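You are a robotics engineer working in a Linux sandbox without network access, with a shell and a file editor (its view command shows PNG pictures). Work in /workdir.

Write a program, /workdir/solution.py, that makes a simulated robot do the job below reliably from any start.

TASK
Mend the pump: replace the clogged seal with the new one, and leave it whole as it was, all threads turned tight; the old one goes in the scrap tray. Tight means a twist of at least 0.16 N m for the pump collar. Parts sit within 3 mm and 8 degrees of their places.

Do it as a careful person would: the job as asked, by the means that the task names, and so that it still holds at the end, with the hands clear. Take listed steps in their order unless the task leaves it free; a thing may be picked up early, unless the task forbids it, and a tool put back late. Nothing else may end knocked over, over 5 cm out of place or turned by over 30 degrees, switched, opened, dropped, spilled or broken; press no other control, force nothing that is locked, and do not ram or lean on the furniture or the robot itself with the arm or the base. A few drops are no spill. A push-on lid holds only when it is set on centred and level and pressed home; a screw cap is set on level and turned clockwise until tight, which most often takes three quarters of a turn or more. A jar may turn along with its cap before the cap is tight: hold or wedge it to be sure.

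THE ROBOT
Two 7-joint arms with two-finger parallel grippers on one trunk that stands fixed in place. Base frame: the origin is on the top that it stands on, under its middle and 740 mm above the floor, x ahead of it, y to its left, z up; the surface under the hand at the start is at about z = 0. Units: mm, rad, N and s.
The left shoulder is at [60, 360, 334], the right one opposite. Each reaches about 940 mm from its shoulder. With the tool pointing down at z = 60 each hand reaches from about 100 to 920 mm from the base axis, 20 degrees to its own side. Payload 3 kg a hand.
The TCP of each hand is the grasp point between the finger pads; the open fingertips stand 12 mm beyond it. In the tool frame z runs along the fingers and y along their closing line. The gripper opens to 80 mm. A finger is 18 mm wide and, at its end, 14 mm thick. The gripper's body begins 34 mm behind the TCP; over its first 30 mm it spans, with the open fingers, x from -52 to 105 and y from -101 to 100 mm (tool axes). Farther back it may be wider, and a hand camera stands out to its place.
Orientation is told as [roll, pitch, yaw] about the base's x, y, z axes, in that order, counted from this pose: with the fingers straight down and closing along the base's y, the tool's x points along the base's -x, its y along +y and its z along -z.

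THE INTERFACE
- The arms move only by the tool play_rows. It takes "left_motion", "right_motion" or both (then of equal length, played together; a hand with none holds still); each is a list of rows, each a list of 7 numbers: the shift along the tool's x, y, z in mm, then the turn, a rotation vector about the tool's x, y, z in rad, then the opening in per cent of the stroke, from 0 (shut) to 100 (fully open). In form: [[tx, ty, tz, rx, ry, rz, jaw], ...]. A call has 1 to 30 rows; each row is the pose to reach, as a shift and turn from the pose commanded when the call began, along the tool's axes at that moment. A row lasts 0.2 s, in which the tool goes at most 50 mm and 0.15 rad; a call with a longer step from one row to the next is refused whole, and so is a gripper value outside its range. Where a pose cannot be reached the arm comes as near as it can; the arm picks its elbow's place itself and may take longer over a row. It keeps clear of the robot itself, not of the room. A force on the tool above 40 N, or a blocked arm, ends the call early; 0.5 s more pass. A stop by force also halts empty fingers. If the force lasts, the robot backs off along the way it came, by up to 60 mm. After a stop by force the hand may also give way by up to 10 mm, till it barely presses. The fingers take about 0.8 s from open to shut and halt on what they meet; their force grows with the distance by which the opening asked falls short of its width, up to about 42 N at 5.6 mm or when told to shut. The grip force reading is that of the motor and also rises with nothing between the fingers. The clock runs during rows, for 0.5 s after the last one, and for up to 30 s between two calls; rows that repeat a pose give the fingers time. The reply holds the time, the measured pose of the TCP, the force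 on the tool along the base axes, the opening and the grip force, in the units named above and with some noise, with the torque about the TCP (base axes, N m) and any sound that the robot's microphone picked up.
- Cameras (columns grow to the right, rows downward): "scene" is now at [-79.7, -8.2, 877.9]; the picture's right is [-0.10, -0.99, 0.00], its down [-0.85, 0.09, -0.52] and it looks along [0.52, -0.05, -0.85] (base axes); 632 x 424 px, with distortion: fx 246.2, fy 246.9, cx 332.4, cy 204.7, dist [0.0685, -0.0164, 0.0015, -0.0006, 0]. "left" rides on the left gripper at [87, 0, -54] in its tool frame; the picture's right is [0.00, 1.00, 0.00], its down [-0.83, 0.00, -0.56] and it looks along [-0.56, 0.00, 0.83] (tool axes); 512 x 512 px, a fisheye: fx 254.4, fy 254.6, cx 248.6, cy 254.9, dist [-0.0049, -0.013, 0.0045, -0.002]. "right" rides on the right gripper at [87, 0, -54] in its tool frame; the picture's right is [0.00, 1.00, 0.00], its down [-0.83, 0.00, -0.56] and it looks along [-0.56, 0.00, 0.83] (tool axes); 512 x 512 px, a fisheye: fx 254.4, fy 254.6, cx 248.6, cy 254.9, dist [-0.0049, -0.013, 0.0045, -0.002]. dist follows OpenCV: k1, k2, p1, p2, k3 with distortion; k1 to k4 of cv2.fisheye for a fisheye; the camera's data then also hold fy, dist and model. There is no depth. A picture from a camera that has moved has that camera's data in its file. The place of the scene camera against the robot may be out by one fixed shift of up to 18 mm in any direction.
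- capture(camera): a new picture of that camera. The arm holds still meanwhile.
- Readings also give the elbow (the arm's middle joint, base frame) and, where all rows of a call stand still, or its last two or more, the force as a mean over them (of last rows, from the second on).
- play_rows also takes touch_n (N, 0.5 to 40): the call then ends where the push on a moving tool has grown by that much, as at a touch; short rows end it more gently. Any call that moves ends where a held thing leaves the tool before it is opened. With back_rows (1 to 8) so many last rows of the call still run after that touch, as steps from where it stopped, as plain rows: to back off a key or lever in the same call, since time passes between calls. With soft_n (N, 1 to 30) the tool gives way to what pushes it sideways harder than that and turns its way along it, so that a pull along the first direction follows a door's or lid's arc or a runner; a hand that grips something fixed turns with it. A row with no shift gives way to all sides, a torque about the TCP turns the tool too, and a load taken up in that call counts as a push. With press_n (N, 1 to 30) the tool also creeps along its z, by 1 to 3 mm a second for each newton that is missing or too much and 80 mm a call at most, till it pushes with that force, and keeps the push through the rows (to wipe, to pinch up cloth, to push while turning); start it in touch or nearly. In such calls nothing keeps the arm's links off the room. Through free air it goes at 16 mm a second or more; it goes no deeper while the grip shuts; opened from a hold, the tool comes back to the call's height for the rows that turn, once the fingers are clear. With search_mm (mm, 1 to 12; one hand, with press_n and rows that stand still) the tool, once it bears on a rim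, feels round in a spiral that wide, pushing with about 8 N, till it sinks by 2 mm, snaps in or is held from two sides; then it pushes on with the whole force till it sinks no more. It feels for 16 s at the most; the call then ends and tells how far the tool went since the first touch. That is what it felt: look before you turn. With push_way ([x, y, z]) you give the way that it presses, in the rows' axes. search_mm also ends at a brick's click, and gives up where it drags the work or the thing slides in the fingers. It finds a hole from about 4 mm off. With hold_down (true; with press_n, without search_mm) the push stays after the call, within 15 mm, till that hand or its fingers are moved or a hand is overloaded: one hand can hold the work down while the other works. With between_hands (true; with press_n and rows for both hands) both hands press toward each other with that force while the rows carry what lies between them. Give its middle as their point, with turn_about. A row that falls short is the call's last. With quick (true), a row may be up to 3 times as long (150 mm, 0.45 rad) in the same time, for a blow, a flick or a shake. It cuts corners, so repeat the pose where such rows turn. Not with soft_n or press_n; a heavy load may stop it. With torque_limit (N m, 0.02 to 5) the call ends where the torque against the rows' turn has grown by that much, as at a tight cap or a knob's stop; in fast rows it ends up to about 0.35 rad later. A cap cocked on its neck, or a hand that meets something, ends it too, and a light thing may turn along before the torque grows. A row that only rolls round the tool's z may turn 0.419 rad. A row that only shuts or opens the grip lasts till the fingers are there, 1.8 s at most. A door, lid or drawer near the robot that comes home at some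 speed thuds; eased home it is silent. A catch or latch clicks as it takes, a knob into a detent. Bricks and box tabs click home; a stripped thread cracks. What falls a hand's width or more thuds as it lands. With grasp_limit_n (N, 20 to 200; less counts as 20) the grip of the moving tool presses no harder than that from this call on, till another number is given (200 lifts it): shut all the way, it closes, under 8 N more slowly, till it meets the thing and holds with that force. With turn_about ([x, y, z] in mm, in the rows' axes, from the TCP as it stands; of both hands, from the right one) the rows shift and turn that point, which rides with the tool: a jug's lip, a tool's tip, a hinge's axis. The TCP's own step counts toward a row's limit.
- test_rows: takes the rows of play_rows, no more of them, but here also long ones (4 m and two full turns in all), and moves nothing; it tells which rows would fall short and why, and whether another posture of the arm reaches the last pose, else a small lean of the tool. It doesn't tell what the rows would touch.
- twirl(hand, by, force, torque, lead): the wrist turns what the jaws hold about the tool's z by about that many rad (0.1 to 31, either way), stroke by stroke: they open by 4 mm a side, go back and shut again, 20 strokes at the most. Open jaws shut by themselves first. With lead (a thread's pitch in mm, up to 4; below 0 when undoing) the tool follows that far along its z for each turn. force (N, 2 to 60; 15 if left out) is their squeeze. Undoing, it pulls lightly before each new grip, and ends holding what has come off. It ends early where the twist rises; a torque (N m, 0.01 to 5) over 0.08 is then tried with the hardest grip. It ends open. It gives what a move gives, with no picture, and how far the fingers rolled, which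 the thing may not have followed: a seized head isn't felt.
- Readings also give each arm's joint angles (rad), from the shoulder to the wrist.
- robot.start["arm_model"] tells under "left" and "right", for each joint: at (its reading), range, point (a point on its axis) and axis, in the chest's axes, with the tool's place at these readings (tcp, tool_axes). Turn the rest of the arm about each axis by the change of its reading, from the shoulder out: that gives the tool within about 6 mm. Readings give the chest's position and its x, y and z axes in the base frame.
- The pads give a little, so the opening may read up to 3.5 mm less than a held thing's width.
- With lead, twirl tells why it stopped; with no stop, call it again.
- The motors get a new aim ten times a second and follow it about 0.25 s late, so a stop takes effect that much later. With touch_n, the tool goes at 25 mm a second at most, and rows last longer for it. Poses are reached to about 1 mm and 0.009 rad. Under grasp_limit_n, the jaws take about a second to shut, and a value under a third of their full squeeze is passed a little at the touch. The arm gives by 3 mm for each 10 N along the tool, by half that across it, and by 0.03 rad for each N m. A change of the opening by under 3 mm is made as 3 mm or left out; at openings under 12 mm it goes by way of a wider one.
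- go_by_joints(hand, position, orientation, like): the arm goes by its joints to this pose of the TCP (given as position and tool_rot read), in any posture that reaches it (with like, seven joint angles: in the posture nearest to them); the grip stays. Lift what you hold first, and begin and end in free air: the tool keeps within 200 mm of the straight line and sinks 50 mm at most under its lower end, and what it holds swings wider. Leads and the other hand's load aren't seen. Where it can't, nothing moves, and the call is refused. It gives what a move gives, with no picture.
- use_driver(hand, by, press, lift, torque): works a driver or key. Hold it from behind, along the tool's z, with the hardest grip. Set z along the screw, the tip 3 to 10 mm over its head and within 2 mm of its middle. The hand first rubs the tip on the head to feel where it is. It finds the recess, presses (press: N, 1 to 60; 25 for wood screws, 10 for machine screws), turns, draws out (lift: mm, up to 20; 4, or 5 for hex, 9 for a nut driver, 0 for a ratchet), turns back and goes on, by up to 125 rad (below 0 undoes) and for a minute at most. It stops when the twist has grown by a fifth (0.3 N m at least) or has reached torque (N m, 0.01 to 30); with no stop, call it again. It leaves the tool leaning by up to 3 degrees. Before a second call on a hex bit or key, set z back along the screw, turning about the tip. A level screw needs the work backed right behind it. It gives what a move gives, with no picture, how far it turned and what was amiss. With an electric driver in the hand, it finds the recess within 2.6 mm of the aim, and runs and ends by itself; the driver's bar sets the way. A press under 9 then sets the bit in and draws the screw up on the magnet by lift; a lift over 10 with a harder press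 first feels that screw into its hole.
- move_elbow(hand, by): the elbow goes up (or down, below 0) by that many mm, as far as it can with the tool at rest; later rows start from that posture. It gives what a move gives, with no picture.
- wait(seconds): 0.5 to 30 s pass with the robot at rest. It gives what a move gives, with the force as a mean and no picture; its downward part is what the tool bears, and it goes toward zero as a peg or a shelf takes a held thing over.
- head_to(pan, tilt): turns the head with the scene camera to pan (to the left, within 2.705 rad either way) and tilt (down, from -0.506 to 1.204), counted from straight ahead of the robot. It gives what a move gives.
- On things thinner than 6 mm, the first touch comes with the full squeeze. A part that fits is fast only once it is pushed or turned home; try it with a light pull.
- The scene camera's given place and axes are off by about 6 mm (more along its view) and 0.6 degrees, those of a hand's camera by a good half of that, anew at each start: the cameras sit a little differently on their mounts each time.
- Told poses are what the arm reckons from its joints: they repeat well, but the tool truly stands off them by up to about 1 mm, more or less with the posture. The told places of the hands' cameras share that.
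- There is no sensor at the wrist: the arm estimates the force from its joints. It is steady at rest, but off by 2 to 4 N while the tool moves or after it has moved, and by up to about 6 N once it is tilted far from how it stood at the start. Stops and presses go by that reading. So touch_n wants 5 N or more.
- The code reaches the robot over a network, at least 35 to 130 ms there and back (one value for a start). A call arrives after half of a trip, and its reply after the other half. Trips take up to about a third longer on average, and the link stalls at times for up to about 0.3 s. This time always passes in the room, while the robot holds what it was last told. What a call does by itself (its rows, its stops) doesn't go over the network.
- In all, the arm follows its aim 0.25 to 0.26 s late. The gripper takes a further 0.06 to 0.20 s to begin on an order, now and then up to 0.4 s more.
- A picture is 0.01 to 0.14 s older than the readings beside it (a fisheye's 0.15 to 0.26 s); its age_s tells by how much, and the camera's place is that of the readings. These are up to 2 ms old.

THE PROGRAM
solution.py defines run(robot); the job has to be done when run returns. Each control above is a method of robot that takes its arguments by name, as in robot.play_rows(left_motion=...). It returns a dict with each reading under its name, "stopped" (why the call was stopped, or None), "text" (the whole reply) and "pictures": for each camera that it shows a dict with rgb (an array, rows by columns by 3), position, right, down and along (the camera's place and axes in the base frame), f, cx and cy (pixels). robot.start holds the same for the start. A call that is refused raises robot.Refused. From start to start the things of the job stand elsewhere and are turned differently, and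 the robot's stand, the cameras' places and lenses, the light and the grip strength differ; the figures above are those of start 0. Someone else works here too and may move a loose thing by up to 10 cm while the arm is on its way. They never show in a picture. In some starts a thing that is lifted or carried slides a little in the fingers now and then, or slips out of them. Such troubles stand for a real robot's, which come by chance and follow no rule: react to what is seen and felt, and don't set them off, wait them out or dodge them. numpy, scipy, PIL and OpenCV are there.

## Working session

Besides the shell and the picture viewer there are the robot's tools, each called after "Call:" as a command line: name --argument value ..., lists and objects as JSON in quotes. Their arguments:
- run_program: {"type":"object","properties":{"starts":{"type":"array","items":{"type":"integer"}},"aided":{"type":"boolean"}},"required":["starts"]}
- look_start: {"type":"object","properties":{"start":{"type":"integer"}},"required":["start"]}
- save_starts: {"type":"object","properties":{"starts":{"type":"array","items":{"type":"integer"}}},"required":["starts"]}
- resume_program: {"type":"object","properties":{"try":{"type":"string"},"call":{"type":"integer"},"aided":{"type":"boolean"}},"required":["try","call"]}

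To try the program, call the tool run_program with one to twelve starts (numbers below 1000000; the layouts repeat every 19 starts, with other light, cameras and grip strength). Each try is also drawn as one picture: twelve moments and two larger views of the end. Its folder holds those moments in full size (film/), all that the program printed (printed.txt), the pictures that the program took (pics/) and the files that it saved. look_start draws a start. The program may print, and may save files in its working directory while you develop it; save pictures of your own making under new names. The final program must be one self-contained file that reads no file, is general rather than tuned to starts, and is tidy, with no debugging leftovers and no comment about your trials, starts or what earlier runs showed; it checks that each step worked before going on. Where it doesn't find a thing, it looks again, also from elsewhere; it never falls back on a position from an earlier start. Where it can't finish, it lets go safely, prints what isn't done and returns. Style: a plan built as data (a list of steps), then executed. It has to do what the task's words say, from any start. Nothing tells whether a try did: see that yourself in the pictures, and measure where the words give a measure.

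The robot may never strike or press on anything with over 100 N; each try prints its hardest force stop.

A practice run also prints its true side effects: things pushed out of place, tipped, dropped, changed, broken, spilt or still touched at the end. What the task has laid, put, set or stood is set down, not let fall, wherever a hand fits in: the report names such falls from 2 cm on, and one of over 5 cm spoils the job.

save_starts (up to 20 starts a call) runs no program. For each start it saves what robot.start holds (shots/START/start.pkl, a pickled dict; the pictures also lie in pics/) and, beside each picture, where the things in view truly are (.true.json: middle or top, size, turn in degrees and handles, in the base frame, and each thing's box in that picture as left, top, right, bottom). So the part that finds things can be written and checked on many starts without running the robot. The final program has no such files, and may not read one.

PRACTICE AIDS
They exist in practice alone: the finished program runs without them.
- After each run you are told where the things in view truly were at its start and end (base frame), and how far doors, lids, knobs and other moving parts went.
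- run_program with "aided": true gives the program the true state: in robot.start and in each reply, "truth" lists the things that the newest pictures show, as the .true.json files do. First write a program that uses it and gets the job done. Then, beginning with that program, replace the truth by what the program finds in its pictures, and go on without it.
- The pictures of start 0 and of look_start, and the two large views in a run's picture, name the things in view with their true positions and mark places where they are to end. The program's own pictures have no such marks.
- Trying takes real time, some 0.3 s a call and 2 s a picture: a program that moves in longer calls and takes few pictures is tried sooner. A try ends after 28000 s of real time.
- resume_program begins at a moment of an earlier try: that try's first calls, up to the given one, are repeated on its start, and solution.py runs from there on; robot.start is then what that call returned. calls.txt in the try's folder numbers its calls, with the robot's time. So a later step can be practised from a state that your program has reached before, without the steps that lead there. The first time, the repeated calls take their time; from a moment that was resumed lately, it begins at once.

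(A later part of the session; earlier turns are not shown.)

```bash
cd /workdir; cat src/d_plan.py
```

```text
# ------------------------------------------------------------------ planning of poses and ways

YAWS = np.arange(0, 360, 5) * DEG
SPOUT_YAWS = YAWS[np.abs(np.cos(YAWS)) > 0.75]    # those that keep the fingers off a spout at yaw 0
PITCHES = np.array([0, -15, 15, -30, -42, -51]) * DEG
REST = np.array([0.64, -0.87, -0.79, 2.43, -0.58, 1.43, 0.16])    # either arm, out of the way with its tool down
CEILING = 560.0          # the hands stay under this
HOVER = 45.0             # how far over a grasp or a set-down the hand stops to look
PUMP = ("plunger", "head", "spring", "collar", "old seal", "new seal")


@dataclass
class Station:
    """A pose for one hand, with the postures from there out into free air."""
    hand: str
    point: np.ndarray
    axes: np.ndarray
    path: np.ndarray
    cost: float
    sweep: float = 0.0   # how far the hand can turn anticlockwise there


@dataclass
class Hold:
    """A part in a hand: where its underside is and how it is turned, in the tool's axes."""
    name: str
    hand: str
    place: np.ndarray
    axes: np.ndarray

    def balls(self):
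        part = PARTS[self.name]
        balls = [(0, 0, part.height / 2, math.hypot(part.radius, part.height / 2))]
        if part.spout:
            balls += [(part.spout - back, 0, part.grip, 9) for back in (20, 6)]
        return posed(np.array(balls, float), self.place[None], self.axes[None])[0]


def other(hand):
    return HANDS[hand == "left"]


def motion(a, b):
    """The cost of going from one posture to another; rolling the forearm swings the hand about most."""
    change = a - b
    return np.abs(change) @ [1, 5, 1, 5, 10, 5, 1.5] + 3 * abs(change[0] + change[2])


class Planner:
    """Finds poses and ways that keep the arms off the things and off each other."""

    def __init__(self, start, room):
        self.room, self.random = room, np.random.default_rng(0)
        self.arms = {hand: Arm(start["arm_model"][hand], np.array(start["chest position"])) for hand in HANDS}
        self.refused = {hand: np.empty((0, 3, 3)) for hand in HANDS}

    def slack(self, hand, q, balls, touch=(), beside=REST):
        """Room to spare toward each thing in each posture, with the other arm at rest or in the posture beside."""
        arm = self.arms[hand]
        outline = arm.balls(q, balls)
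        neighbour = self.arms[other(hand)].balls(beside[None], gripper_balls(50))
        column, moving = outline[:1, :4], outline[:, np.sum(arm.link <= 2):]
        wrist = outline[:, np.sum(arm.link <= 4):]
        barrel = outline[:, 4:7]
        own = np.linalg.norm(wrist[:, :, None, :3] - barrel[:, None, :, :3], axis=-1) - wrist[:, :, None, 3] - barrel[:, None, :, 3]
        point, axes = arm.tool(q)
        shunned = np.abs(self.marks(hand, q)[:, None] - self.refused[hand]).max((2, 3)).min(1, initial=100)
        return np.column_stack([self.room.slack(moving, touch, len(balls) - len(GRIPPER)), gaps(outline, neighbour) - 12,
                                gaps(wrist, column) - 10, own.min((1, 2)) - 10, shunned - 25,
                                CEILING - point[:, 2], -100 * (axes[:, 2, 2] + 0.1)])

    def marks(self, hand, q):
        """Three points on the tool that tell its pose in each posture."""
        return posed(np.array([(0, 0, 0, 0), (0, 80, -60, 0), (80, 0, -60, 0)], float), *self.arms[hand].tool(q))[..., :3]

    def shun(self, hand, posture):
        """Keep away from a pose that the robot would not take."""
        self.refused[hand] = np.vstack([self.refused[hand], self.marks(hand, posture[None])])

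    def stations(self, hand, points, axes, costs, balls, touch, ways_out, tries=400):
        """The sound ones among the poses, cheapest first.

        Each of ways_out is a rise and a retreat along the tool, made one after the other.
        """
        arm, points = self.arms[hand], np.broadcast_to(points, (len(axes), 3))
        costs = np.broadcast_to(costs, len(axes))
        chosen = np.flatnonzero(self.room.slack(posed(balls, points, axes), touch, len(balls) - len(GRIPPER)).min(1) > 0)
        if not len(chosen):
            return []
        chosen = np.resize(self.random.permutation(chosen), tries)
        q, sound = arm.postures(points[chosen], axes[chosen], self.random)
        path = q[:, None]
        for rise, retreat in ways_out:
            chosen, path = chosen[sound], path[sound]
            if not len(chosen):
                return []
            more, sound = arm.follow(path[:, -1], rise * UP - retreat * axes[chosen, :, 2], steps=2)
            path, sound = np.concatenate([path, more[:, 1:]], 1), sound[:, -1]
        chosen, path = chosen[sound], path[sound]
        if not len(chosen):
            return []
        distinct = np.unique(np.column_stack([chosen, np.round(path[:, 0, :5] / 0.4)]), axis=0, return_index=True)[1]
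        chosen, path = chosen[distinct], path[distinct]
        slack = self.slack(hand, path.reshape(-1, 7), balls, touch).reshape(len(path), -1).min(1)
        cost = costs[chosen] + np.maximum(15 - slack, 0) + self.strain(hand, path)
        return [Station(hand, points[chosen[i]], axes[chosen[i]], path[i], cost[i]) for i in np.argsort(cost) if slack[i] > 0]

    def strain(self, hand, path):
        """The cost of postures near the joints' limits, with a low elbow or with a rolled forearm."""
        arm, q = self.arms[hand], path[:, 0]
        axes, origins = arm.frames(q)
        elbow = axes[:, 3] @ arm.point[3] + origins[:, 3]
        return (60 * np.maximum(0.12 - arm.spare(path).min(1), 0) + np.maximum(630 - elbow[:, 2], 0) / 15
                + np.maximum(-60 - elbow[:, 0], 0) / 8 + 2 * np.abs(q[:, 4]) + 1.5 * np.abs(q[:, 2]))

    def lookouts(self, place, balls):
        """Stations from which a hand's camera looks down on a place, each from another side; balls go by hand."""
        x, y, z, yaw, pitch = combinations((-70, 0, 70), (-70, 0, 70), (70, 120, 190), YAWS[::3], PITCHES[:4])
        offsets, best = np.column_stack([x, y, z]), {}
        costs = np.linalg.norm(offsets - (70 if place[2] else 120) * UP, axis=1) / 3 + tilt_cost(pitch, 0) / 2
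        chosen = costs + self.random.uniform(0, 60, len(costs)) < 60
        found = [station for hand in HANDS for station in self.stations(
            hand, place + offsets[chosen], facing(yaw, pitch)[chosen], costs[chosen], balls[hand], (), [], tries=800)]
        for station in sorted(found, key=lambda station: station.cost):
            best.setdefault(tuple(station.axes[:2, 0] > 0), station)
        return list(best.values())

    def grasps(self, hand, name, pitch, roll=0.0):
        """Stations at which the hand can take an upright part."""
        part, thing = PARTS[name], self.room.things[name]
        yaws = SPOUT_YAWS if part.spout else YAWS
        point = thing.place + grip_height(part, pitch, roll) * UP
        touch = PUMP if thing.site == "pump" else (name, "table", thing.site)
        rise = max(HOVER, CLEAR - thing.place[2]) if thing.site == "pump" else HOVER
        return self.stations(hand, point, facing(thing.yaw + yaws, pitch, roll), tilt_cost(pitch, roll),
                             gripper_balls(part.opening), touch, [(rise, 0)])

    def set_down(self, hold, goal, posture, limit=np.inf):
        """The cheapest station for putting a held part at its goal that can be reached from the posture, or None."""
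        name, part, jug = hold.name, PARTS[hold.name], self.room.things["jug"]
        places, touch, rise, costs = jug.place[None] + part.seat * UP, PUMP + ("jug",), CLEAR - part.seat, np.zeros(1)
        if goal == "tray":
            places, touch, rise = self.room.things["tray"].place[None] + TRAY_FLOOR * UP, ("tray", "table"), HOVER
        elif goal == "table":
            (places, costs), touch, rise = self.free_places(name), ("table",), HOVER
        yaws = [self.room.things["plunger"].yaw] if goal == "pump" and part.spout else YAWS[::1 + (goal == "table")]
        index, yaws = combinations(range(len(places)), yaws)
        index, axes = index.astype(int), about_z(yaws) @ hold.axes.T
        balls = np.vstack([gripper_balls(part.opening), hold.balls()])
        room, self.room = self.room, self.room.without(name)
        try:
            ends = self.stations(hold.hand, places[index] - axes @ hold.place, axes, costs[index], balls, touch,
                                 [(max(rise, HOVER), 0)], tries=int(np.clip(12 * len(index), 150, 900)))
            ends = [replace(end, cost=end.cost + motion(end.path[-1], posture)) for end in ends]
            return self.reachable([end for end in ends if end.cost < limit], posture, balls)
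        finally:
            self.room = room

    def reachable(self, stations, posture, balls, beside=REST, tries=3):
        """The cheapest of the stations to which there is a way from the posture, or None."""
        tried = []
        for station in sorted(stations, key=lambda station: station.cost):
            if len(tried) < tries and all(motion(station.path[-1], failed) > 8 for failed in tried):
                if self.route(station.hand, posture, station.path[-1], balls, beside):
                    return station
                tried.append(station.path[-1])
        return None

    def free_places(self, name):
        """Places on the table with room for a part, and what each costs."""
        part, jug = PARTS[name], self.room.things["jug"]
        x, y = combinations(np.arange(90, 460, 15), np.arange(-390, 391, 15))
        places = np.column_stack([x, y, np.zeros(len(x))])
        room = self.room.without(name)
        spare = np.min([room.distances(thing, places + 10 * UP) for thing in room.things]
                       + [room.robot_distance(places + 10 * UP)], 0) - max(part.radius, part.spout - 15)
        costs = (np.linalg.norm(places - jug.place, axis=1) / 15 + np.maximum(60 - spare, 0) / 3
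                 + np.maximum(110 - room.distances("leaflet", places), 0) / 15)
        best = [i for i in np.argsort(costs) if spare[i] > 28][:250]
        return places[best], costs[best]

    def transfer(self, name, goal, postures):
        """The best grasp from which a part can be brought to its goal, or None."""
        part, thing = PARTS[name], self.room.things[name]
        leans = [(pitch, 0.0) for pitch in PITCHES]
        if goal == "table":
            leans += [(pitch, roll * DEG) for roll in (10, -10, 16, -16) for pitch in PITCHES[:4]]
        best, least, empty = None, np.inf, gripper_balls(part.opening)
        for pitch, roll in leans[:1] if name == "collar" and goal == "pump" else leans:
            if least < tilt_cost(pitch, roll) + 20:
                continue
            for hand in HANDS:
                grasps = self.grasps(hand, name, pitch, roll)
                for grasp in grasps:
                    grasp.cost += 0.3 * motion(grasp.path[-1], postures[hand])
                grasps.sort(key=lambda station: station.cost)
                for grasp in grasps[:4 if part.spout else 1]:
                    hold = Hold(name, hand, grasp.axes.T @ (thing.place - grasp.point), grasp.axes.T @ about_z(thing.yaw))
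                    end = self.set_down(hold, goal, grasp.path[-1], least - grasp.cost)
                    if end and self.route(hand, postures[hand], grasp.path[-1], empty):
                        best, least = grasp, grasp.cost + end.cost
        return best

    def strokes(self, hand):
        """The station on the collar from which the hand can turn it farthest, or None."""
        arm, part = self.arms[hand], PARTS["collar"]
        point = self.room.things["jug"].place + (part.seat + part.grip) * UP
        balls, rise, step = gripper_balls(part.opening), CLEAR - part.seat, 0.25
        found = self.stations(hand, point, facing(YAWS), 0, balls, PUMP, [(rise, 0)], tries=250)
        if not found:
            return None
        sound = True
        for end in (0, -1):
            path, fine = arm.follow(np.array([station.path[end] for station in found]), np.zeros(3), 16 * step, 16)
            roomy = self.slack(hand, path.reshape(-1, 7), balls, PUMP).min(1).reshape(len(path), -1) > 0
            sound = sound & fine & roomy & (arm.spare(path) > 0.03)
        sweeps = (np.cumprod(sound, 1).sum(1) - 1) * step
        best = np.argmin([station.cost + 60 / max(sweep, 0.01) for station, sweep in zip(found, sweeps)])
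        return replace(found[best], sweep=sweeps[best], cost=found[best].cost + 60 / max(sweeps[best], 0.01))

    def pulls(self):
        """Two stations, or None: one hand pulls the head off while the other holds the jug down."""
        things, part = self.room.things, PARTS["head"]
        head, jug, pairs = things["head"], things["jug"], []
        x, y, yaw, pitch, roll = combinations(*[(-38, -19, 0, 19, 38)] * 2, YAWS[::4], np.array([-58, -45, -30, 30, 45]) * DEG,
                                              np.array([-45, -25, 0, 25, 45]) * DEG)
        press = facing(yaw, pitch, roll)
        tips = jug.place + np.column_stack([x, y, np.full(len(x), 83)]) @ about_z(jug.yaw).T - 3 * press[:, :, 2]
        lean = 15 * (1 + press[:, 2, 2])
        for hand in HANDS:
            yaws, pitches = combinations(SPOUT_YAWS, PITCHES)
            pullers = self.stations(hand, head.place + part.grip * UP, facing(head.yaw + yaws, pitches), tilt_cost(pitches, 0) / 2,
                                    gripper_balls(part.opening), PUMP, [(PLUNGER_PLAY, 0), (30, 0)], tries=1500)
            things["head"] = Thing(head.place + PLUNGER_PLAY * UP, head.yaw)
            holders = self.stations(other(hand), tips, press, lean, gripper_balls(0), ("jug",), [(14, 0), (20, 40)], tries=4000)
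            things["head"] = head
            if not pullers or not holders:
                continue
            pullers, holders = pullers[::1 + len(pullers) // 90], holders[::1 + len(holders) // 300]
            upper, lower = (np.array([station.path for station in stations]) for stations in (pullers, holders))
            gap = np.min([gaps(self.arms[hand].balls(upper[:, i], gripper_balls(opening)),
                               self.arms[other(hand)].balls(lower[:, k], gripper_balls(0)))
                          for i, k, opening in ((0, 4, part.opening), (4, 4, part.opening), (2, 0, 34), (2, 2, 34), (4, 0, 34))], 0)
            cost = np.add.outer([s.cost for s in pullers], [s.cost for s in holders]) + np.maximum(35 - gap, 0)
            pairs += [(cost[i, k], pullers[i], holders[k]) for i, k in np.argwhere(gap > 12)]
        tried = []
        for _, puller, holder in sorted(pairs, key=lambda pair: pair[0]):
            if len(tried) < 8 and all(motion(holder.path[-1], failed) > 8 for failed in tried):
                if (self.route(holder.hand, REST, holder.path[-1], gripper_balls(0))
                        and self.route(puller.hand, REST, puller.path[-1], gripper_balls(part.opening), holder.path[-1])):
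                    return puller, holder
                tried.append(holder.path[-1])
        return None

    def route(self, hand, start, goal, balls, beside=REST, effort=120):
        """Postures that lead from start to goal through free air, as low as may be; None if there are none."""
        arm = self.arms[hand]
        floor = np.minimum(self.slack(hand, np.array([start, goal]), balls, beside=beside).min(0), 12) - 1

        def advance(a, b):
            """How far each line from a posture of a to one of b is free, as a share of it."""
            steps, done = 1 + (np.abs(b - a).max(1) / 0.04).astype(int), np.zeros(len(a), int)
            busy = np.arange(len(a))
            while len(busy):
                ahead = max(60 // len(busy), 3)
                shares = np.minimum((done[busy, None] + np.arange(1, ahead + 1)) / steps[busy, None], 1)
                lines = a[busy, None] + shares[..., None] * (b - a)[busy, None]
                free = (self.slack(hand, lines.reshape(-1, 7), balls, beside=beside) > floor).all(1).reshape(shares.shape)
                done[busy] += np.cumprod(free, 1).sum(1)
                busy = busy[free.all(1) & (done[busy] < steps[busy])]
            return np.minimum(done / steps, 1)

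        def clear(a, b):
            return advance(a[None], b[None])[0] == 1

        def rise(q):
            path, sound = arm.follow(q[None], 320 * UP, steps=8)
            path = path[0, sound[0]]
            return path[:1 + np.cumprod(advance(path[:-1], path[1:]) == 1).sum()] if len(path) > 1 else path

        if clear(start, goal):
            return [goal]
        outs, ins = rise(start), rise(goal)
        for i, k in sorted(itertools.product(range(0, len(outs)), range(0, len(ins))), key=sum)[1:30]:
            if clear(outs[i], ins[k]):
                way = [*outs[:i + 1], *ins[k::-1]]
                break
        else:
            way = self.explore(arm, outs, ins, advance, effort)
        if way is None and effort and min(motion(start, REST), motion(goal, REST)) > 5:
            back = self.route(hand, start, REST, balls, beside)
            forth = back and self.route(hand, REST, goal, balls, beside)
            way = forth and [start, *back, *forth]
        if way is None:
            return None
        short = [way.pop(0)]
        while way:
            reach = next(n for n in range(len(way) - 1, -1, -1) if n == 0 or clear(short[-1], way[n]))
            short.append(way[reach])
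            way = way[reach + 1:]
        return short[1:]

    def explore(self, arm, outs, ins, advance, effort):
        """Grow a tree of free postures from each of two chains until they meet; return the way through."""
        trees = [[chain, np.arange(len(chain)) - 1] for chain in (outs, ins)]
        low = np.maximum(np.minimum(outs[0], ins[0]) - 0.9, arm.range[:, 0] + JOINT_SPARE)
        high = np.minimum(np.maximum(outs[0], ins[0]) + 0.9, arm.range[:, 1] - JOINT_SPARE)

        def grow(tree, aims, stride):
            nearest = np.linalg.norm(aims[:, None] - tree[0], axis=2).argmin(1)
            way = aims - tree[0][nearest]
            way *= stride / np.maximum(np.abs(way).max(1, keepdims=True), stride)
            share = advance(tree[0][nearest], tree[0][nearest] + way)
            fresh = tree[0][nearest] + share[:, None] * way
            tree[:] = np.vstack([tree[0], fresh]), np.r_[tree[1], nearest]
            return fresh

        def branch(tree, index):
            return [] if index < 0 else branch(tree, tree[1][index]) + [tree[0][index]]

        for turn in range(effort):
            own, far = trees[turn % 2], trees[1 - turn % 2]
            seeds = own[0][self.random.integers(len(own[0]), size=12)]
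            points, axes = arm.tool(seeds)
            nearby = arm.solve(points + self.random.normal(30 * UP, 50, (12, 3)), turned(self.random.normal(0, 0.3, (12, 3))) @ axes,
                               seeds + self.random.normal(0, 0.15, (12, 7)), rounds=4, keep=0)[0]
            fresh = grow(own, np.vstack([nearby, self.random.uniform(low, high, (12, 7))]), 0.7)
            met = np.flatnonzero(np.abs(grow(far, fresh, 1.5) - fresh).max(1) < 1e-6)
            if len(met):
                first, second = (branch(tree, len(tree[0]) - len(fresh) + met[0]) for tree in trees)
                return first + second[-2::-1]
        return None


def grip_height(part, pitch, roll):
    """Height of the TCP over a part's underside that keeps the leaning fingertips off the table."""
    tips = 12 * math.cos(pitch) * math.cos(roll) + 9 * abs(math.sin(pitch)) + (part.radius + 19) * abs(math.sin(roll))
    return max(part.grip, tips + 1.5)


def tilt_cost(pitch, roll):
    return (0.6 * np.abs(pitch) + 5 * np.abs(roll)) / DEG
```

```bash
cd /workdir; cat src/e_body.py src/f1_view.py
```

```text
# ------------------------------------------------------------------ moving the robot

class Body:
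    """Moves the arms and keeps the latest readings."""

    def __init__(self, robot, planner):
        self.robot, self.planner, self.now = robot, planner, dict(robot.start)
        self.opening = {hand: min(self.now[hand + "_gripper_width"], 80.0) for hand in HANDS}
        self.load = {hand: np.empty((0, 4)) for hand in HANDS}
        self.aim = {hand: self.pose(hand)[1] for hand in HANDS}
        self.perch = {hand: 0.0 for hand in HANDS}    # the height at which each hand was last in free air
        self.heard = ""

    def call(self, control, **arguments):
        reply = getattr(self.robot, control)(**arguments)
        self.now.update(reply)
        self.heard += " ".join(line for line in reply["text"].splitlines() if line.startswith("heard"))
        return reply

    def pose(self, hand):
        axes = Rotation.from_euler("xyz", self.now[hand + "_tool_rot"]).as_matrix() * [-1, 1, -1]
        return np.array(self.now[hand + "_position"], float), axes

    def joints(self, hand):
        return np.array(self.now[hand + "_joint angles"], float)

    def width(self, hand):
        return self.now[hand + "_gripper_width"]

    def lift_force(self, hand):
        return self.now[hand + "_wrist_force"][2]

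    def balls(self, hand):
        """The gripper and its load, in the tool's axes."""
        return np.vstack([gripper_balls(max(self.width(hand), self.opening[hand])), self.load[hand]])

    def play(self, hand, shifts, spins=0.0, **options):
        """Play rows of shifts (base axes) and turns about the vertical; tell whether they ran to their end."""
        axes = self.pose(hand)[1]
        if Rotation.from_matrix(axes.T @ self.aim[hand]).magnitude() < 0.02:
            axes = self.aim[hand]
        spins = np.broadcast_to(spins, len(shifts))
        rows = np.column_stack([np.array(shifts) @ axes, np.outer(spins, axes[2]), np.full(len(spins), self.opening[hand] / 0.8)])
        reply = self.call("play_rows", **{hand + "_motion": rows.tolist()}, **options)
        self.aim[hand] = axes if reply["stopped"] else about_z(spins[-1]) @ axes
        if "out of reach" in reply["text"]:
            self.planner.shun(hand, self.joints(hand))
            raise Trouble(f"the {hand} arm does not reach that far")
        return not reply["stopped"]

    def slide(self, hand, shift, pace=12.0, stay=0, **options):
        """Shift the hand by pace mm a row and hold it there for stay more rows."""
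        rows = int(np.clip(math.ceil(np.linalg.norm(shift) / pace), 1, 30 - stay))
        return self.play(hand, np.outer(np.minimum(np.arange(1, rows + stay + 1) / rows, 1), shift), **options)

    def rise_to(self, hand, height, **options):
        if height > self.pose(hand)[0][2] + 1:
            self.slide(hand, (height - self.pose(hand)[0][2]) * UP, **options)

    def spin(self, hand, angle, rise=0.0, pace=0.14, **options):
        """Turn the hand about the vertical; tell how far it went and whether it ran to its end."""
        before = self.pose(hand)[1]
        shares = np.linspace(0, 1, 2 + int(abs(angle) / pace))[1:]
        free = self.play(hand, np.outer(shares, rise * UP), shares * angle, **options)
        return angle / 2 + wrap(heading(self.pose(hand)[1] @ before.T) - angle / 2), free

    def jaws(self, hand, opening, **options):
        if opening != self.opening[hand] or options:
            self.opening[hand] = opening
            self.play(hand, [np.zeros(3)], **options)

    def lower(self, hand, height, overrun=0.0):
        """Go straight down to a height of the TCP, or by overrun below it; return the height at which it ends.

        A touch ends the move. One that comes early is tried again, as the force reading may mislead.
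        """
        for _ in range(4):
            top = self.pose(hand)[0][2]
            brisk = np.arange(5, top - height - 5, 5)[:20]
            done = brisk[-1] if len(brisk) else 0
            drops = np.r_[brisk, np.linspace(done, top - height + overrun, 9)[1:]]
            free = self.play(hand, np.outer(-drops, UP), touch_n=7)
            reached = self.pose(hand)[0][2]
            if free or reached < height + 1.5 or reached > top - 1:
                break
        return reached

    def hop(self, hand, posture, pose=None, splits=2):
        """Go to a posture, if need be in shorter hops; tell whether the robot would do it."""
        point, axes = pose or (value[0] for value in self.planner.arms[hand].tool(posture[None]))
        angles = Rotation.from_matrix(axes * [-1, 1, -1]).as_euler("xyz")
        try:
            stopped = self.call("go_by_joints", hand=hand, position=point.tolist(), orientation=angles.tolist(),
                                like=posture.tolist())["stopped"]
        except self.robot.Refused:
            if splits:
                return self.hop(hand, (self.joints(hand) + posture) / 2, None, splits - 1) and self.hop(hand, posture, pose, splits - 1)
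            self.planner.shun(hand, posture)
            return False
        self.aim[hand], self.perch[hand] = axes, self.pose(hand)[0][2]
        if stopped:
            raise Trouble(f"the {hand} arm was stopped on its way: {stopped}")
        return True

    def travel(self, hand, posture, pose=None):
        """Take the hand through free air to a posture, and there to the exact pose if one is given."""
        arm = self.planner.arms[hand]
        for _ in range(3):
            start, hops = self.joints(hand), []
            route = self.planner.route(hand, start, posture, self.balls(hand), self.joints(other(hand))) or []
            for a, b in zip([start] + route, route):
                length = np.linalg.norm(np.diff(arm.tool(np.linspace(a, b, 9))[0], axis=0), axis=1).sum()
                count = 1 + int(max(np.abs((b - a) * [1, 1, 1, 1, 1, 1, 0.4]).max() / 0.8, length / 220))
                hops += list(np.linspace(a, b, count + 1)[1:])
            if hops and all(self.hop(hand, hop) for hop in hops[:-1]) and self.hop(hand, posture, pose):
                return
        raise Trouble(f"there is no free way for the {hand} arm")

    def approach(self, station, point=None, axes=None):
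        """Go to the outer end of a station, or to a pose close to that."""
        arm = self.planner.arms[station.hand]
        low, high = arm.tool(station.path[[0, -1]])[0]
        point = station.point + high - low if point is None else point
        axes = station.axes if axes is None else axes
        self.travel(station.hand, arm.solve(point, axes, station.path[-1:])[0][0], (point, axes))

    def rest(self, *hands):
        """Take arms out of the way; where the other arm bars the way, that one goes first."""
        for hand in hands:
            start, beside = self.joints(hand), self.joints(other(hand))
            if np.abs(start - REST).max() > 0.2:
                barred = not self.planner.route(hand, start, REST, self.balls(hand), beside, effort=0)
                if barred and np.abs(beside - REST).max() > 0.2:
                    self.travel(other(hand), REST)
                self.travel(hand, REST)

    def picture(self, camera):
        """A picture that is taken once everything has come to rest."""
        self.call("wait", seconds=0.5)
        return self.call("capture", camera=camera)["pictures"][camera]


# ------------------------------------------------------------------ pictures

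class View:
    """A picture with its camera."""

    def __init__(self, picture):
        self.picture, self.position = picture, np.array(picture["position"], float)
        self.axes = np.array([picture[key] for key in ("right", "down", "along")], float)
        self.rgb, self.tints = np.asarray(picture["rgb"], np.float32), {}
        rows, columns = np.indices(self.rgb.shape[:2])
        off = np.hypot(columns - picture["cx"], rows - picture["cy"]) / picture["f"]
        self.shown = np.float32(off < (1.05 if picture["model"] == "fisheye" else np.inf))

    def project(self, points):
        lens, k = self.picture, self.picture["dist"]
        x, y, z = np.moveaxis(((points - self.position) @ self.axes.T).astype(np.float32), -1, 0)
        if lens["model"] == "fisheye":
            off = np.hypot(x, y) + 1e-6
            angle = np.arctan2(off, z)
            square = np.minimum(angle * angle, 2)
            scale = angle / off * (1 + square * (k[0] + square * (k[1] + square * (k[2] + square * k[3]))))
            x, y = x * scale, y * scale
        else:
            x, y = x / np.maximum(z, 1), y / np.maximum(z, 1)
            square = np.minimum(x * x + y * y, 3)
            scale = 1 + square * (k[0] + square * (k[1] + square * k[4])) + 2 * (k[2] * y + k[3] * x)
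            x, y = x * scale + k[3] * square, y * scale + k[2] * square
        return np.stack([lens["f"] * x + lens["cx"], lens["fy"] * y + lens["cy"]], -1)

    def hide(self, points):
        """Disregard the part of the picture that the points span."""
        cv2.fillConvexPoly(self.shown, cv2.convexHull(np.clip(self.project(points), -2000, 2000).astype(np.int32)), 0)

    def hide_balls(self, balls):
        balls = balls[(balls[:, :3] - self.position) @ self.axes[2] > balls[:, 3]]
        rays = unit(balls[:, :3] - self.position)
        across = unit(np.cross(rays, self.axes[0]))
        for ball, axes in zip(balls, np.stack([across, np.cross(rays, across), rays], 1)):
            self.hide(ball[:3] + ring(1.1 * ball[3], 0, 12) @ axes)

    def tint(self, colour):
        """For each pixel, how surely it has that colour, or a fine grain, from 0 to 1."""
        if colour not in self.tints:
            self.tints[colour] = self.grain() if colour == "grain" else self.hue(*HUES[colour])
        return self.tints[colour]

    def grain(self):
        grey = self.rgb.mean(-1)
        grain = cv2.GaussianBlur(np.abs(cv2.Laplacian(cv2.GaussianBlur(grey, (0, 0), 0.9), -1)), (0, 0), 1.2)
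        noise = np.median(grain[self.shown > 0])
        return cv2.GaussianBlur(np.clip((grain - 1.3 * noise) / (noise + 0.004 * grey), 0, 1), (0, 0), 3)

    def hue(self, channel, low, high):
        rgb = cv2.GaussianBlur(self.rgb, (0, 0), 0.6)
        lit = rgb[rgb.sum(-1) > 120][::5]
        rgb = rgb / np.median(lit / lit.mean(1, keepdims=True), axis=0)
        excess = (rgb[..., channel] - np.delete(rgb, channel, -1).max(-1)) / (rgb.sum(-1) + 30)
        return np.clip((excess - low) / (high - low), 0, 1)

    @cached_property
    def edges(self):
        """For each pixel, how clear an edge it is on, as a vector at twice the angle of the edge's normal."""
        rgb = cv2.GaussianBlur(self.rgb, (0, 0), 0.9)
        square = (cv2.Sobel(rgb, -1, 1, 0, ksize=1) + 1j * cv2.Sobel(rgb, -1, 0, 1, ksize=1)) ** 2
        power = np.abs(square).sum(-1) + 1e-3
        nearby, noise = cv2.GaussianBlur(power, (0, 0), 3), np.percentile(power[self.shown > 0], 30)
        clarity = np.maximum(power - 0.7 * nearby, 0) / (0.4 * power + 0.7 * nearby + 3 * noise + 1)
        edges = self.shown * clarity * square.sum(-1) / power
        return np.dstack([edges.real, edges.imag]).astype(np.float32)

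    def normals(self, lines):
        """The pixels of lines (points, each followed by its direction) and the normals there."""
        pixels = self.project(lines[..., :3])
        return pixels, unit(self.project(lines[..., :3] + lines[..., 3:]) - pixels + 1e-6)[..., ::-1] * [1, -1]

    def clarity(self, pixels, normals):
        edges, (x, y) = sample(self.edges, pixels), np.moveaxis(normals, -1, 0)
        return edges[..., 0] * (x * x - y * y) + edges[..., 1] * 2 * x * y

    def match(self, lines):
        """How well the lines lie on edges, as far as they show: about 1 at best."""
        pixels, normals = self.normals(lines[None])
        return self.clarity(pixels, normals).sum() / max(sample(self.shown, pixels).sum(), len(lines) / 2, 1)

    def slide(self, lines, reach):
        """The shift, within the reach along each axis, that brings the lines on the clearest edges."""
        shifts, normals = combinations(*(about(0, far, 1.2) for far in reach)).T, self.normals(lines)[1]
        return shifts[np.argmax(self.clarity(self.project(lines[:, :3] + shifts[:, None]), normals).sum(1))]

    def settle(self, lines, pivot, spread):
        """The small shift and turn about the pivot that fit the lines to the edges; spread tells how far they may go."""
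        numbers, nudges = np.zeros(6), np.vstack([np.zeros(6), 0.1 * np.eye(6)])
        for reach in (2, 2, 1.5, 1.5, 1.2, 1.2, 1.2, 1.2):
            moves, offsets = (numbers + nudges) * spread, reach * np.linspace(-2, 2, 17)
            pixels, normals = self.normals(carried(lines - np.r_[pivot, 0, 0, 0], pivot + moves[:, :3], turned(moves[:, 3:])))
            across = self.clarity(pixels[0][:, None] + offsets[:, None] * normals[0][:, None], normals[0][:, None])
            votes = np.maximum(across, 0) ** 3 * np.exp(-0.5 * (offsets / reach) ** 2)
            misses, weights = votes @ offsets / (votes.sum(1) + 1e-9), np.minimum(votes.max(1), 1)
            slopes = ((pixels[1:] - pixels[0]) * normals[0]).sum(-1) / 0.1
            numbers += np.linalg.solve(slopes * weights @ slopes.T + np.eye(6), slopes * weights @ misses - numbers)
        move = numbers * spread
        return move[:3], turned(move[3:])


HUES = {"red": (0, 0.1, 0.3), "green": (1, 0.015, 0.06), "blue": (2, 0.04, 0.14)}


def sample(layer, pixels):
    return cv2.remap(layer, np.float32(pixels), None, cv2.INTER_LINEAR)


def climb(score, start, spread, rounds=9, size=120):
    """The numbers near start that score best, found by a cloud of trials that draws together; and their score."""
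    random, middle, cover = np.random.default_rng(0), np.array(start, float), np.diag(np.square(spread))
    for _ in range(rounds):
        trials = random.multivariate_normal(middle, cover, size)
        best = trials[np.argsort(-score(trials))[:size // 8]]
        middle, cover = best.mean(0), (best - middle).T @ (best - middle) / len(best)
    return middle, score(middle[None])[0]


def seek(score, values, peaks=3):
    """Try every combination of the values, then climb from the best few; return the best numbers and their score."""
    trials = combinations(*values).T
    steps = np.array([value[1] - value[0] if len(value) > 1 else 1e-6 for value in values])
    scores = np.concatenate([score(chunk) for chunk in np.array_split(trials, 1 + len(trials) // 2000)])
    found = []
    for _ in range(peaks):
        best = trials[np.argmax(scores)]
        found.append(climb(score, best, steps / 2))
        scores[(np.abs(trials - best) < 2.5 * steps).all(1)] = -np.inf
    return max(found, key=lambda peak: peak[1])


def about(middle, reach, step):
    count = round(reach / step)
    return middle + step * np.arange(-count, count + 1)


# ------------------------------------------------------------------ things as patterns of colour

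@dataclass
class Pattern:
    """Points of a thing that have a colour, and points round about that do not."""
    colour: str
    inside: np.ndarray
    outside: np.ndarray
    step: float          # how finely it has to be sought
    turn: float          # how far round it has to be sought

    def scorer(self, view):
        """Scores poses (x, y, yaw): 1 where it is seen whole, 0 where it is hidden and -1 where it is missing."""
        tint = view.tint(self.colour)
        layers = [(points, (layer * view.shown).astype(np.float32)) for points, layer in ((self.inside, 2 * tint - 1), (self.outside, -1.5 * tint))]

        def score(poses):
            turn, place = about_z(poses[:, 2]).swapaxes(1, 2), poses[:, None] * [1, 1, 0]
            return sum(sample(layer, view.project(points @ turn + place)).mean(1) for points, layer in layers)
        return score


def ring(radius, height, count):
    angles = np.arange(count) * math.tau / count
    return np.column_stack([radius * np.cos(angles), radius * np.sin(angles), np.full(count, height)])


def rim(half_x, half_y, height, count=32):
    """Points round a level rectangle."""
    points = ring(1, 0, count)
    return points / np.abs(points).max(1, keepdims=True) * [half_x, half_y, 0] + height * UP


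def leaflet_pattern():
    """The green jugs that are printed on the leaflet."""
    prints = [(155, 226, 33, 24), (-99, 54, 34, 34), (104, 43, 26, 18), (49, 216, 19, 13), (-52, 212, 15, 11),
              (-154, 215, 19, 13), (152, 126, 18, 13), (50, 124, 16, 11), (-52, 123, 14, 10)]
    inside = np.vstack([rim(0.6 * wide, 0.6 * high, 0, 8) + [y, up, 0] for y, up, wide, high in prints])
    outside = np.vstack([rim(wide + 15, high + 15, 0, 12) + [y, up, 0] for y, up, wide, high in prints])
    face = np.array([[0, 1, 0], [math.sin(LEAFLET_LEAN), 0, math.cos(LEAFLET_LEAN)], [0, 0, 0]])
    foot = np.array([-LEAFLET_DEPTH / 2, 0, 0])
    return Pattern("green", foot + inside @ face, foot + outside @ face, 14, 48 * DEG)


PATTERNS = {
    "leaflet": leaflet_pattern(),
    "jug": Pattern("green", rim(48, 48, 68), np.vstack([rim(62, 62, 68), rim(76, 76, 68)]), 10, 40 * DEG),
    "tray": Pattern("red", np.vstack([rim(50, 40, 22), rim(25, 20, 22, 8)]), rim(61, 51, 22), 12, 90 * DEG),
    "new seal": Pattern("blue", ring(10, 12, 12), ring(20, 12, 12), 5, 0),
    "spring": Pattern("grain", np.vstack([ring(8.5, up, 12) for up in (2, 9, 16, 23)]), ring(24, 11, 24), 3, 0),
}


def spot(view, name, middle, reach):
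    """Seek a thing round a place by its pattern; return it with its score."""
    pattern = PATTERNS[name]
    xs, ys = (about(at, far, pattern.step) for at, far in zip(middle, np.broadcast_to(reach, 2)))
    (x, y, yaw), score = seek(pattern.scorer(view), (xs, ys, about(0, pattern.turn, 8 * DEG)))
    return Thing(np.array([x, y, 0.0]), yaw), score


def shows(view, name, thing):
    """The score of a thing's pattern just where the thing is thought to be."""
    return PATTERNS[name].scorer(view)(np.array([[*thing.place[:2], thing.yaw]]))[0]


# ------------------------------------------------------------------ things as outlines

def stroke(start, end, pitch=3.0):
    """A straight edge as lines: points along it, each followed by its direction."""
    way = np.subtract(end, start)
    count = math.ceil(np.linalg.norm(way) / pitch)
    return np.hstack([start + np.outer((np.arange(count) + 0.5) / count, way), np.tile(unit(way), (count, 1))])


def carried(lines, place, axes):
    """Lines given in a thing's own axes, for one pose of it or for several."""
    axes = axes.swapaxes(-1, -2)
    return np.concatenate([lines[:, :3] @ axes + place[..., None, :], lines[:, 3:] @ axes], -1)


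def outline(rings, eye, others=()):
    """The edges of upright cylinders that show from the eye, past one another and past the others."""
    lines, away, bearing = [], math.hypot(*eye[:2]), math.atan2(eye[1], eye[0])
    for radius, low, high in rings:
        around = ring(1, 0, int(3 * radius) + 6)
        lines += [np.hstack([radius * around + height * UP, np.cross(UP, around)]) for height in {low, high}]
        for side in (-1, 1) if high > low and away > radius else ():
            foot = about_z(bearing + side * math.acos(radius / away)) @ [radius, 0, 0]
            lines.append(stroke(foot + low * UP, foot + high * UP))
    lines = np.vstack(lines)
    for radius, low, high in (*rings, *others):
        points, way = lines[:, :3], eye - lines[:, :3]
        enter, leave = np.sort((np.array([[low + 0.1], [high - 0.1]]) - points[:, 2]) / way[:, 2], 0).clip(0, 1)
        nearest = np.clip(-(points * way)[:, :2].sum(1) / (way[:, :2] ** 2).sum(1), enter, leave)
        inside = np.linalg.norm((points + nearest[:, None] * way)[:, :2], axis=1) < radius - 0.1
        lines = lines[~(inside & (leave > enter) & (high > low))]
    return lines


def spout_outline(part, eye):
    """The edges of the head's spout that show from the eye."""
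    edges = [(side, 18.7) for side in (-4.9, 4.9)] + [(math.copysign(4.9, eye[1]), 11.5)] * int(abs(eye[1]) > 25)
    return np.vstack([stroke((part.radius + 4, y, z), (part.spout - 2, y, z), 2) for y, z in edges]
                     + [stroke((part.spout, -4, 18.5), (part.spout, 4, 18.5), 2)])


def part_outline(part, place, axes, view):
    eye = (view.position - place) @ axes
    return carried(np.vstack([outline(part.rings, eye)] + [spout_outline(part, eye)] * bool(part.spout)), place, axes)


def pad_outline(opening):
    """The edges of the finger pads as a hand's camera sees them, in the tool's axes."""
    corners = np.array([(8.6, 0.3, 9.1), (8.6, 9.7, 9.3), (8.6, 9.9, -5.2),
                        (-9.4, 8.9, -5.8), (-9.4, 0.6, -5.7), (-9.4, 0.5, -1.2)])
    lines = np.vstack([stroke(a, b, 1.3) for a, b in zip(corners, corners[1:])]) + [0, opening / 2, 0, 0, 0, 0]
    return np.vstack([lines, lines * [1, -1, 1, 1, -1, 1]])


def sight(view, name, thing, reach):
    """Seek an upright part by its outline, turned any way only if the reach is long; return it with its score."""
    part, yaw = PARTS[name], thing.yaw
    lines = carried(outline(part.rings, view.position - thing.place), thing.place, np.eye(3))
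    place = thing.place + view.slide(lines, (reach, reach, 0))
    if part.spout:
        turns = about(0, math.pi if reach > 15 else 0.25, 1.5 * DEG)
        scores = [view.match(carried(spout_outline(part, (view.position - place) @ axes), place, axes)) for axes in about_z(yaw + turns)]
        yaw += turns[np.argmax(scores)]
    shift, turn = view.settle(part_outline(part, place, about_z(yaw), view), place, (2, 2, 0, 0, 0, 0.05 * bool(part.spout)))
    found = Thing(place + shift, yaw + heading(turn))
    return found, view.match(part_outline(part, found.place, about_z(found.yaw), view))


def pump_outline(view, axis, heights):
    """The edges of the barrel and of the parts that are in the pump, with their undersides at the given heights."""
    solid, spring = list(BARREL), []
    for name, height in heights.items():
        (spring if name == "spring" else solid).extend(np.add(PARTS[name].rings, (0, height, height)).tolist())
    return carried(outline(solid, view.position - axis, spring), axis, np.eye(3))
```

```bash
cd /workdir; cat src/f2_eyes.py src/z_dev.py
```

```text
# ------------------------------------------------------------------ finding the things

HEAD_TURNS = ((0.0, 1.15), (0.35, 1.0), (-0.35, 1.0))
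TABLE_MIDDLE, TABLE_REACH = (250, 0), (320, 440)
STRAY = 125.0            # how far round its last place a thing is sought
SURE_AFAR = {"jug": 0.3, "tray": 0.55, "new seal": 0.55, "leaflet": 0.2}
SURE_NEAR = {"jug": 0.28, "tray": 0.4, "head": 0.38, "spring": 0.47, "collar": 0.47, "old seal": 0.45, "new seal": 0.45}


class Eyes:
    """Finds the things: roughly with the scene camera, and exactly with the cameras on the hands."""

    def __init__(self, body, room):
        self.body, self.room = body, room
        self.mounts = {}                  # place and axes of each hand's camera, in the tool's axes
        self.afar = {}                    # the things as the scene camera last saw them
        self.scene_shift = np.zeros(3)    # what its places are out by
        self.mirages = []                 # places where a part was seen, but the fingers found none

    def calibrate(self, hand):
        """Find how a hand's camera sits, by the finger pads that it sees."""
        for opening in (80, 65, 50):
            self.body.jaws(hand, opening)
            view, (point, axes) = View(self.body.picture(hand)), self.body.pose(hand)
            view.position, view.axes = (view.position - point) @ axes, view.axes @ axes
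            lines = pad_outline(self.body.width(hand))
            view.position = view.position - view.slide(lines, (12, 8, 15))
            for _ in range(2):
                shift, turn = view.settle(lines, view.position, (3, 2, 4, 0.006, 0.006, 0.006))
                view.position, view.axes = view.position - shift @ turn, view.axes @ turn
            if view.match(lines) > 0.65:
                self.mounts[hand] = view.position, view.axes
                return
        raise Trouble(f"the {hand} camera does not show the fingers")

    def overview(self):
        """A picture of the scene without the arms."""
        view = View(self.body.picture("scene"))
        for hand, arm in self.body.planner.arms.items():
            view.hide_balls(arm.balls(self.body.joints(hand)[None], self.body.balls(hand))[0] + [0, 0, 0, 10])
        return view

    def close_view(self, hand, hold):
        """A picture from a hand, without the gripper and what it holds."""
        view, (point, axes) = View(self.body.picture(hand)), self.body.pose(hand)
        place, turn = self.mounts[hand]
        view.position, view.axes = point + axes @ place, turn @ axes.T
        view.hide_balls(posed(gripper_balls(self.body.width(hand)), point[None], axes[None])[0])
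        if hold and hold.hand == hand:
            part = PARTS[hold.name]
            hull = np.vstack([ring(part.radius + 1, height, 16) for height in (-3, part.height)])
            view.hide(point + (hold.place + hull @ hold.axes.T) @ axes.T)
        return view

    def survey(self):
        """Seek the things all over the table, turning the head for those that do not show."""
        for pan, tilt in HEAD_TURNS:
            self.body.call("head_to", pan=pan, tilt=tilt)
            view = self.overview()
            for name in SURE_AFAR.keys() - self.afar.keys():
                thing, score = spot(view, name, TABLE_MIDDLE, TABLE_REACH)
                if score > SURE_AFAR[name]:
                    self.afar[name] = thing
            if len(self.afar) == len(SURE_AFAR):
                break
        missing = SURE_AFAR.keys() - self.afar.keys() - {"leaflet"}
        if missing:
            raise Trouble(f"there is no {' and no '.join(sorted(missing))} to be seen")
        self.correct(np.zeros(3))

    def correct(self, shift):
        """Enter what the scene camera saw in the room, put right by the shift."""
        self.scene_shift = shift
        self.room.things.update({name: Thing(thing.place + shift, thing.yaw) for name, thing in self.afar.items()})

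    def glance(self):
        """See from afar whether loose things were moved; enter and name those that were."""
        view, moved = self.overview(), []
        for name in sorted(self.afar.keys() - {"jug"}):
            known = self.afar[name]
            found, score = spot(view, name, known.place, STRAY)
            if score > max(shows(view, name, known) + 0.3, SURE_AFAR[name]) and math.dist(found.place, known.place) > 8:
                self.afar[name], self.room.things[name] = found, Thing(found.place + self.scene_shift, found.yaw)
                moved.append(name)
        return moved

    def pump(self, view, reach):
        """Where the pump's axis is, or None if too little of it shows."""
        heights = {name: thing.place[2] for name, thing in self.room.things.items() if thing.site == "pump"}
        axis = self.room.things["jug"].place
        axis = axis + view.slide(pump_outline(view, axis, heights), (reach, reach, 0))
        for _ in range(2):
            axis = axis + view.settle(pump_outline(view, axis, heights), axis, (2, 2, 0, 0, 0, 0))[0]
        return axis if view.match(pump_outline(view, axis, heights)) > SURE_NEAR["jug"] else None

    def tray(self, view):
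        found, score = spot(view, "tray", self.room.things["tray"].place, STRAY)
        return found if score > SURE_NEAR["tray"] else None

    def part(self, view, name):
        """Seek an upright part where it is thought to be, and then round about; None if it does not show."""
        known = self.room.things[name]
        found, score = self.candidate(view, name, known, 12)
        if score < SURE_NEAR[name] + 0.12:
            tiles = itertools.product(about(0, STRAY - 25, 50), about(0, STRAY - 25, 50), [0])
            found, score = max([(found, score + 0.05)] + [
                self.candidate(view, name, Thing(self.room.floor(known.place + tile), known.yaw), 25) for tile in tiles],
                key=lambda candidate: candidate[1])
        return Thing(self.room.floor(found.place), found.yaw) if score > SURE_NEAR[name] else None

    def candidate(self, view, name, near, reach):
        """What looks most like a part within reach of a place, and its score: 0 where it cannot be that part."""
        found, score = spot(view, name, near.place, reach) if name == "spring" else sight(view, name, near, reach)
        room, middle = self.room.without(name).without("tray"), found.place + 10 * UP
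        taken = min(room.robot_distance(middle) + 20, *(room.distances(thing, middle) + 12 * (thing == "leaflet") for thing in room.things)) < 0
        mirage = any(math.dist(found.place, place) < 8 for place in self.mirages)
        miscoloured = PARTS[name] is SEAL and (shows(view, "new seal", found) > -0.3) != (name == "new seal")
        return found, score * (not (taken or mirage or miscoloured))




# ---- development log
import json,builtins,time,traceback
NAMES={'head':'pump head','spring':'pump spring','collar':'pump collar','old seal':'clogged seal','new seal':'new seal','tray':'scrap tray','jug':'green paint jug','leaflet':'pump leaflet'}
np.set_printoptions(suppress=True,precision=1,linewidth=200)
G={'log':[]}
def print(*a):
    s=' '.join(map(str,a)); t=G['job'].body.now['time_s'] if 'job' in G else 0
    with open('log.txt','a') as f: builtins.print('%4.0f'%t,s,file=f)
    if not s.startswith(' ') and not s.endswith(': done'): builtins.print('%4.0f'%t,s[:200])
def wrapm(cls,name):
    def deco(f):
        old=getattr(cls,name); setattr(cls,name,lambda self,*a,**k:f(old,self,*a,**k))
    return deco
@wrapm(Job,'__init__')
def _(old,self,robot): old(self,robot); G['job']=self
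@wrapm(Body,'call')
def _(old,self,control,**a):
    try: r=old(self,control,**a)
    except self.robot.Refused as e: print('   REFUSED',control,a.get('hand'),np.round(a.get('position',0)),e); raise
    for l in r['text'].split('\n'):
        if not l.startswith(('left_','right_','chest','head pan','time_s','left joints','right joints')) and 'as much as was asked' not in l and 'stops so far' not in l and control!='capture': print('   |',control,l[:200])
    if control=='capture':
        j=G['job']; h=j.hold
        G['log'].append(dict(cam=a['camera'],what=['any'],things={n:[*t.place,t.yaw] for n,t in j.things.items()},hold=h and [h.name,h.hand,h.place.tolist(),h.axes.tolist()],mounts={k:[x.tolist() for x in m] for k,m in j.eyes.mounts.items()},truth=r.get('truth') or [],now={k:v for k,v in self.now.items() if k.startswith(('left_','right_','time'))}))
        json.dump(G['log'],open('looks.json','w'))
    return r
def truth(name):
    T={t['name']:t for t in G['log'][-1]['truth']}; t=T.get(NAMES[name]) or (name=='jug' and (T.get('pump barrel') or T.get('pump plunger') or T.get('pump collar')))
    if not t: return None
    c=t.get('centre') or t['top']; p=np.array([*c[:2],t.get('foot_top_z',[0])[0]*(name!='jug')]); yaw=(t['yaw']-90)*DEG
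    if name=='head': p[:2]-=17.5*np.array([math.cos(yaw),math.sin(yaw)])
    return Thing(p,yaw),t.get('tilt')
def err(name,thing):
    t=truth(name)
    return '' if not t else 'err %s%s%s'%(thing.place-t[0].place,' yaw %.1f'%(wrap(thing.yaw-t[0].yaw)/DEG) if name=='head' else '',' TILT %s'%t[1] if t[1] else '')
@wrapm(Job,'see')
def _(old,self,hand,name):
    G['sc']=[]; before=replace(self.things[name]); r=old(self,hand,name); n='jug' if before.site=='pump' else name
    print('   see #%d'%len(G['log']),hand,name,r,self.things[n].place,'shift',self.things[name].place-before.place,err(n,self.things[n]),'yaw %.1f'%(self.things['head'].yaw/DEG) if 'head' in self.things and (name=='head' or n=='jug') else '',np.round(G['sc'][:1]+sorted(G['sc'][1:])[::-1][:3],2).tolist(),
          'held '+err(self.hold.name,self.held_thing()) if self.hold else '')
    return r
@wrapm(Eyes,'candidate')
def _(old,self,*a): r=old(self,*a); G['sc'].append(float(r[1])); return r
@wrapm(Eyes,'pump')
def _(old,self,view,reach):
    r=old(self,view,reach); H={n:t.place[2] for n,t in self.room.things.items() if t.site=='pump'}
    G['sc'].append(float(view.match(pump_outline(view,self.room.things['jug'].place if r is None else r,H)))); return r
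_spot=spot
def spot(view,name,middle,reach):
    r=_spot(view,name,middle,reach)
    if view.picture['model']!='fisheye': G.setdefault('gl',[]).append('%s %.2f'%(name,r[1]))
    elif name=='tray': G['sc'].append(float(r[1]))
    return r
@wrapm(Eyes,'glance')
def _(old,self):
    G['gl']=[]; r=old(self); print('   glance',*G['gl'],*[('MOVED',n,self.room.things[n].place,err(n,self.room.things[n])) for n in r]); return r
@wrapm(Eyes,'correct')
def _(old,self,shift): old(self,shift); print('   afar',G.get('gl'),shift,{n:t.place for n,t in self.afar.items()})
def angles(axes): return (Rotation.from_matrix(axes*[1,-1,-1]).as_euler('yxz')[[2,0,1]]/DEG).round()
@wrapm(Body,'approach')
def _(old,self,station,*a):
    if G.get('st') is not station: print('  station',station.hand,station.point,angles(station.axes))
    G['st']=station; return old(self,station,*a)
@wrapm(Body,'lower')
def _(old,self,hand,height,**k):
    r=old(self,hand,height,**k); print('   lower',hand,'to %.1f: %+.1f'%(height,r-height),self.now[hand+'_wrist_force']); return r
@wrapm(Body,'spin')
def _(old,self,hand,angle,*a,**k):
    r=old(self,hand,angle,*a,**k)
    if self.opening[hand]==0: print('   spin %.2f of %.2f'%(r[0],angle),r[1],self.pose(hand)[0],self.now[hand+'_wrist_torque'],self.now[hand+'_wrist_force'],'z %.1f'%G['job'].things['collar'].place[2])
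    return r
@wrapm(Job,'close_on')
def _(old,self,hand,name):
    old(self,hand,name)
    if name!='collar': print('   width %.1f'%self.body.width(hand))
@wrapm(Job,'press_home')
def _(old,self,hand): r=old(self,hand); print('   pressed',r,self.held_thing().place); return r
@wrapm(Job,'tug')
def _(old,self,*a): r=old(self,*a); print('   tug',a,r,self.held_thing().place); return r
```

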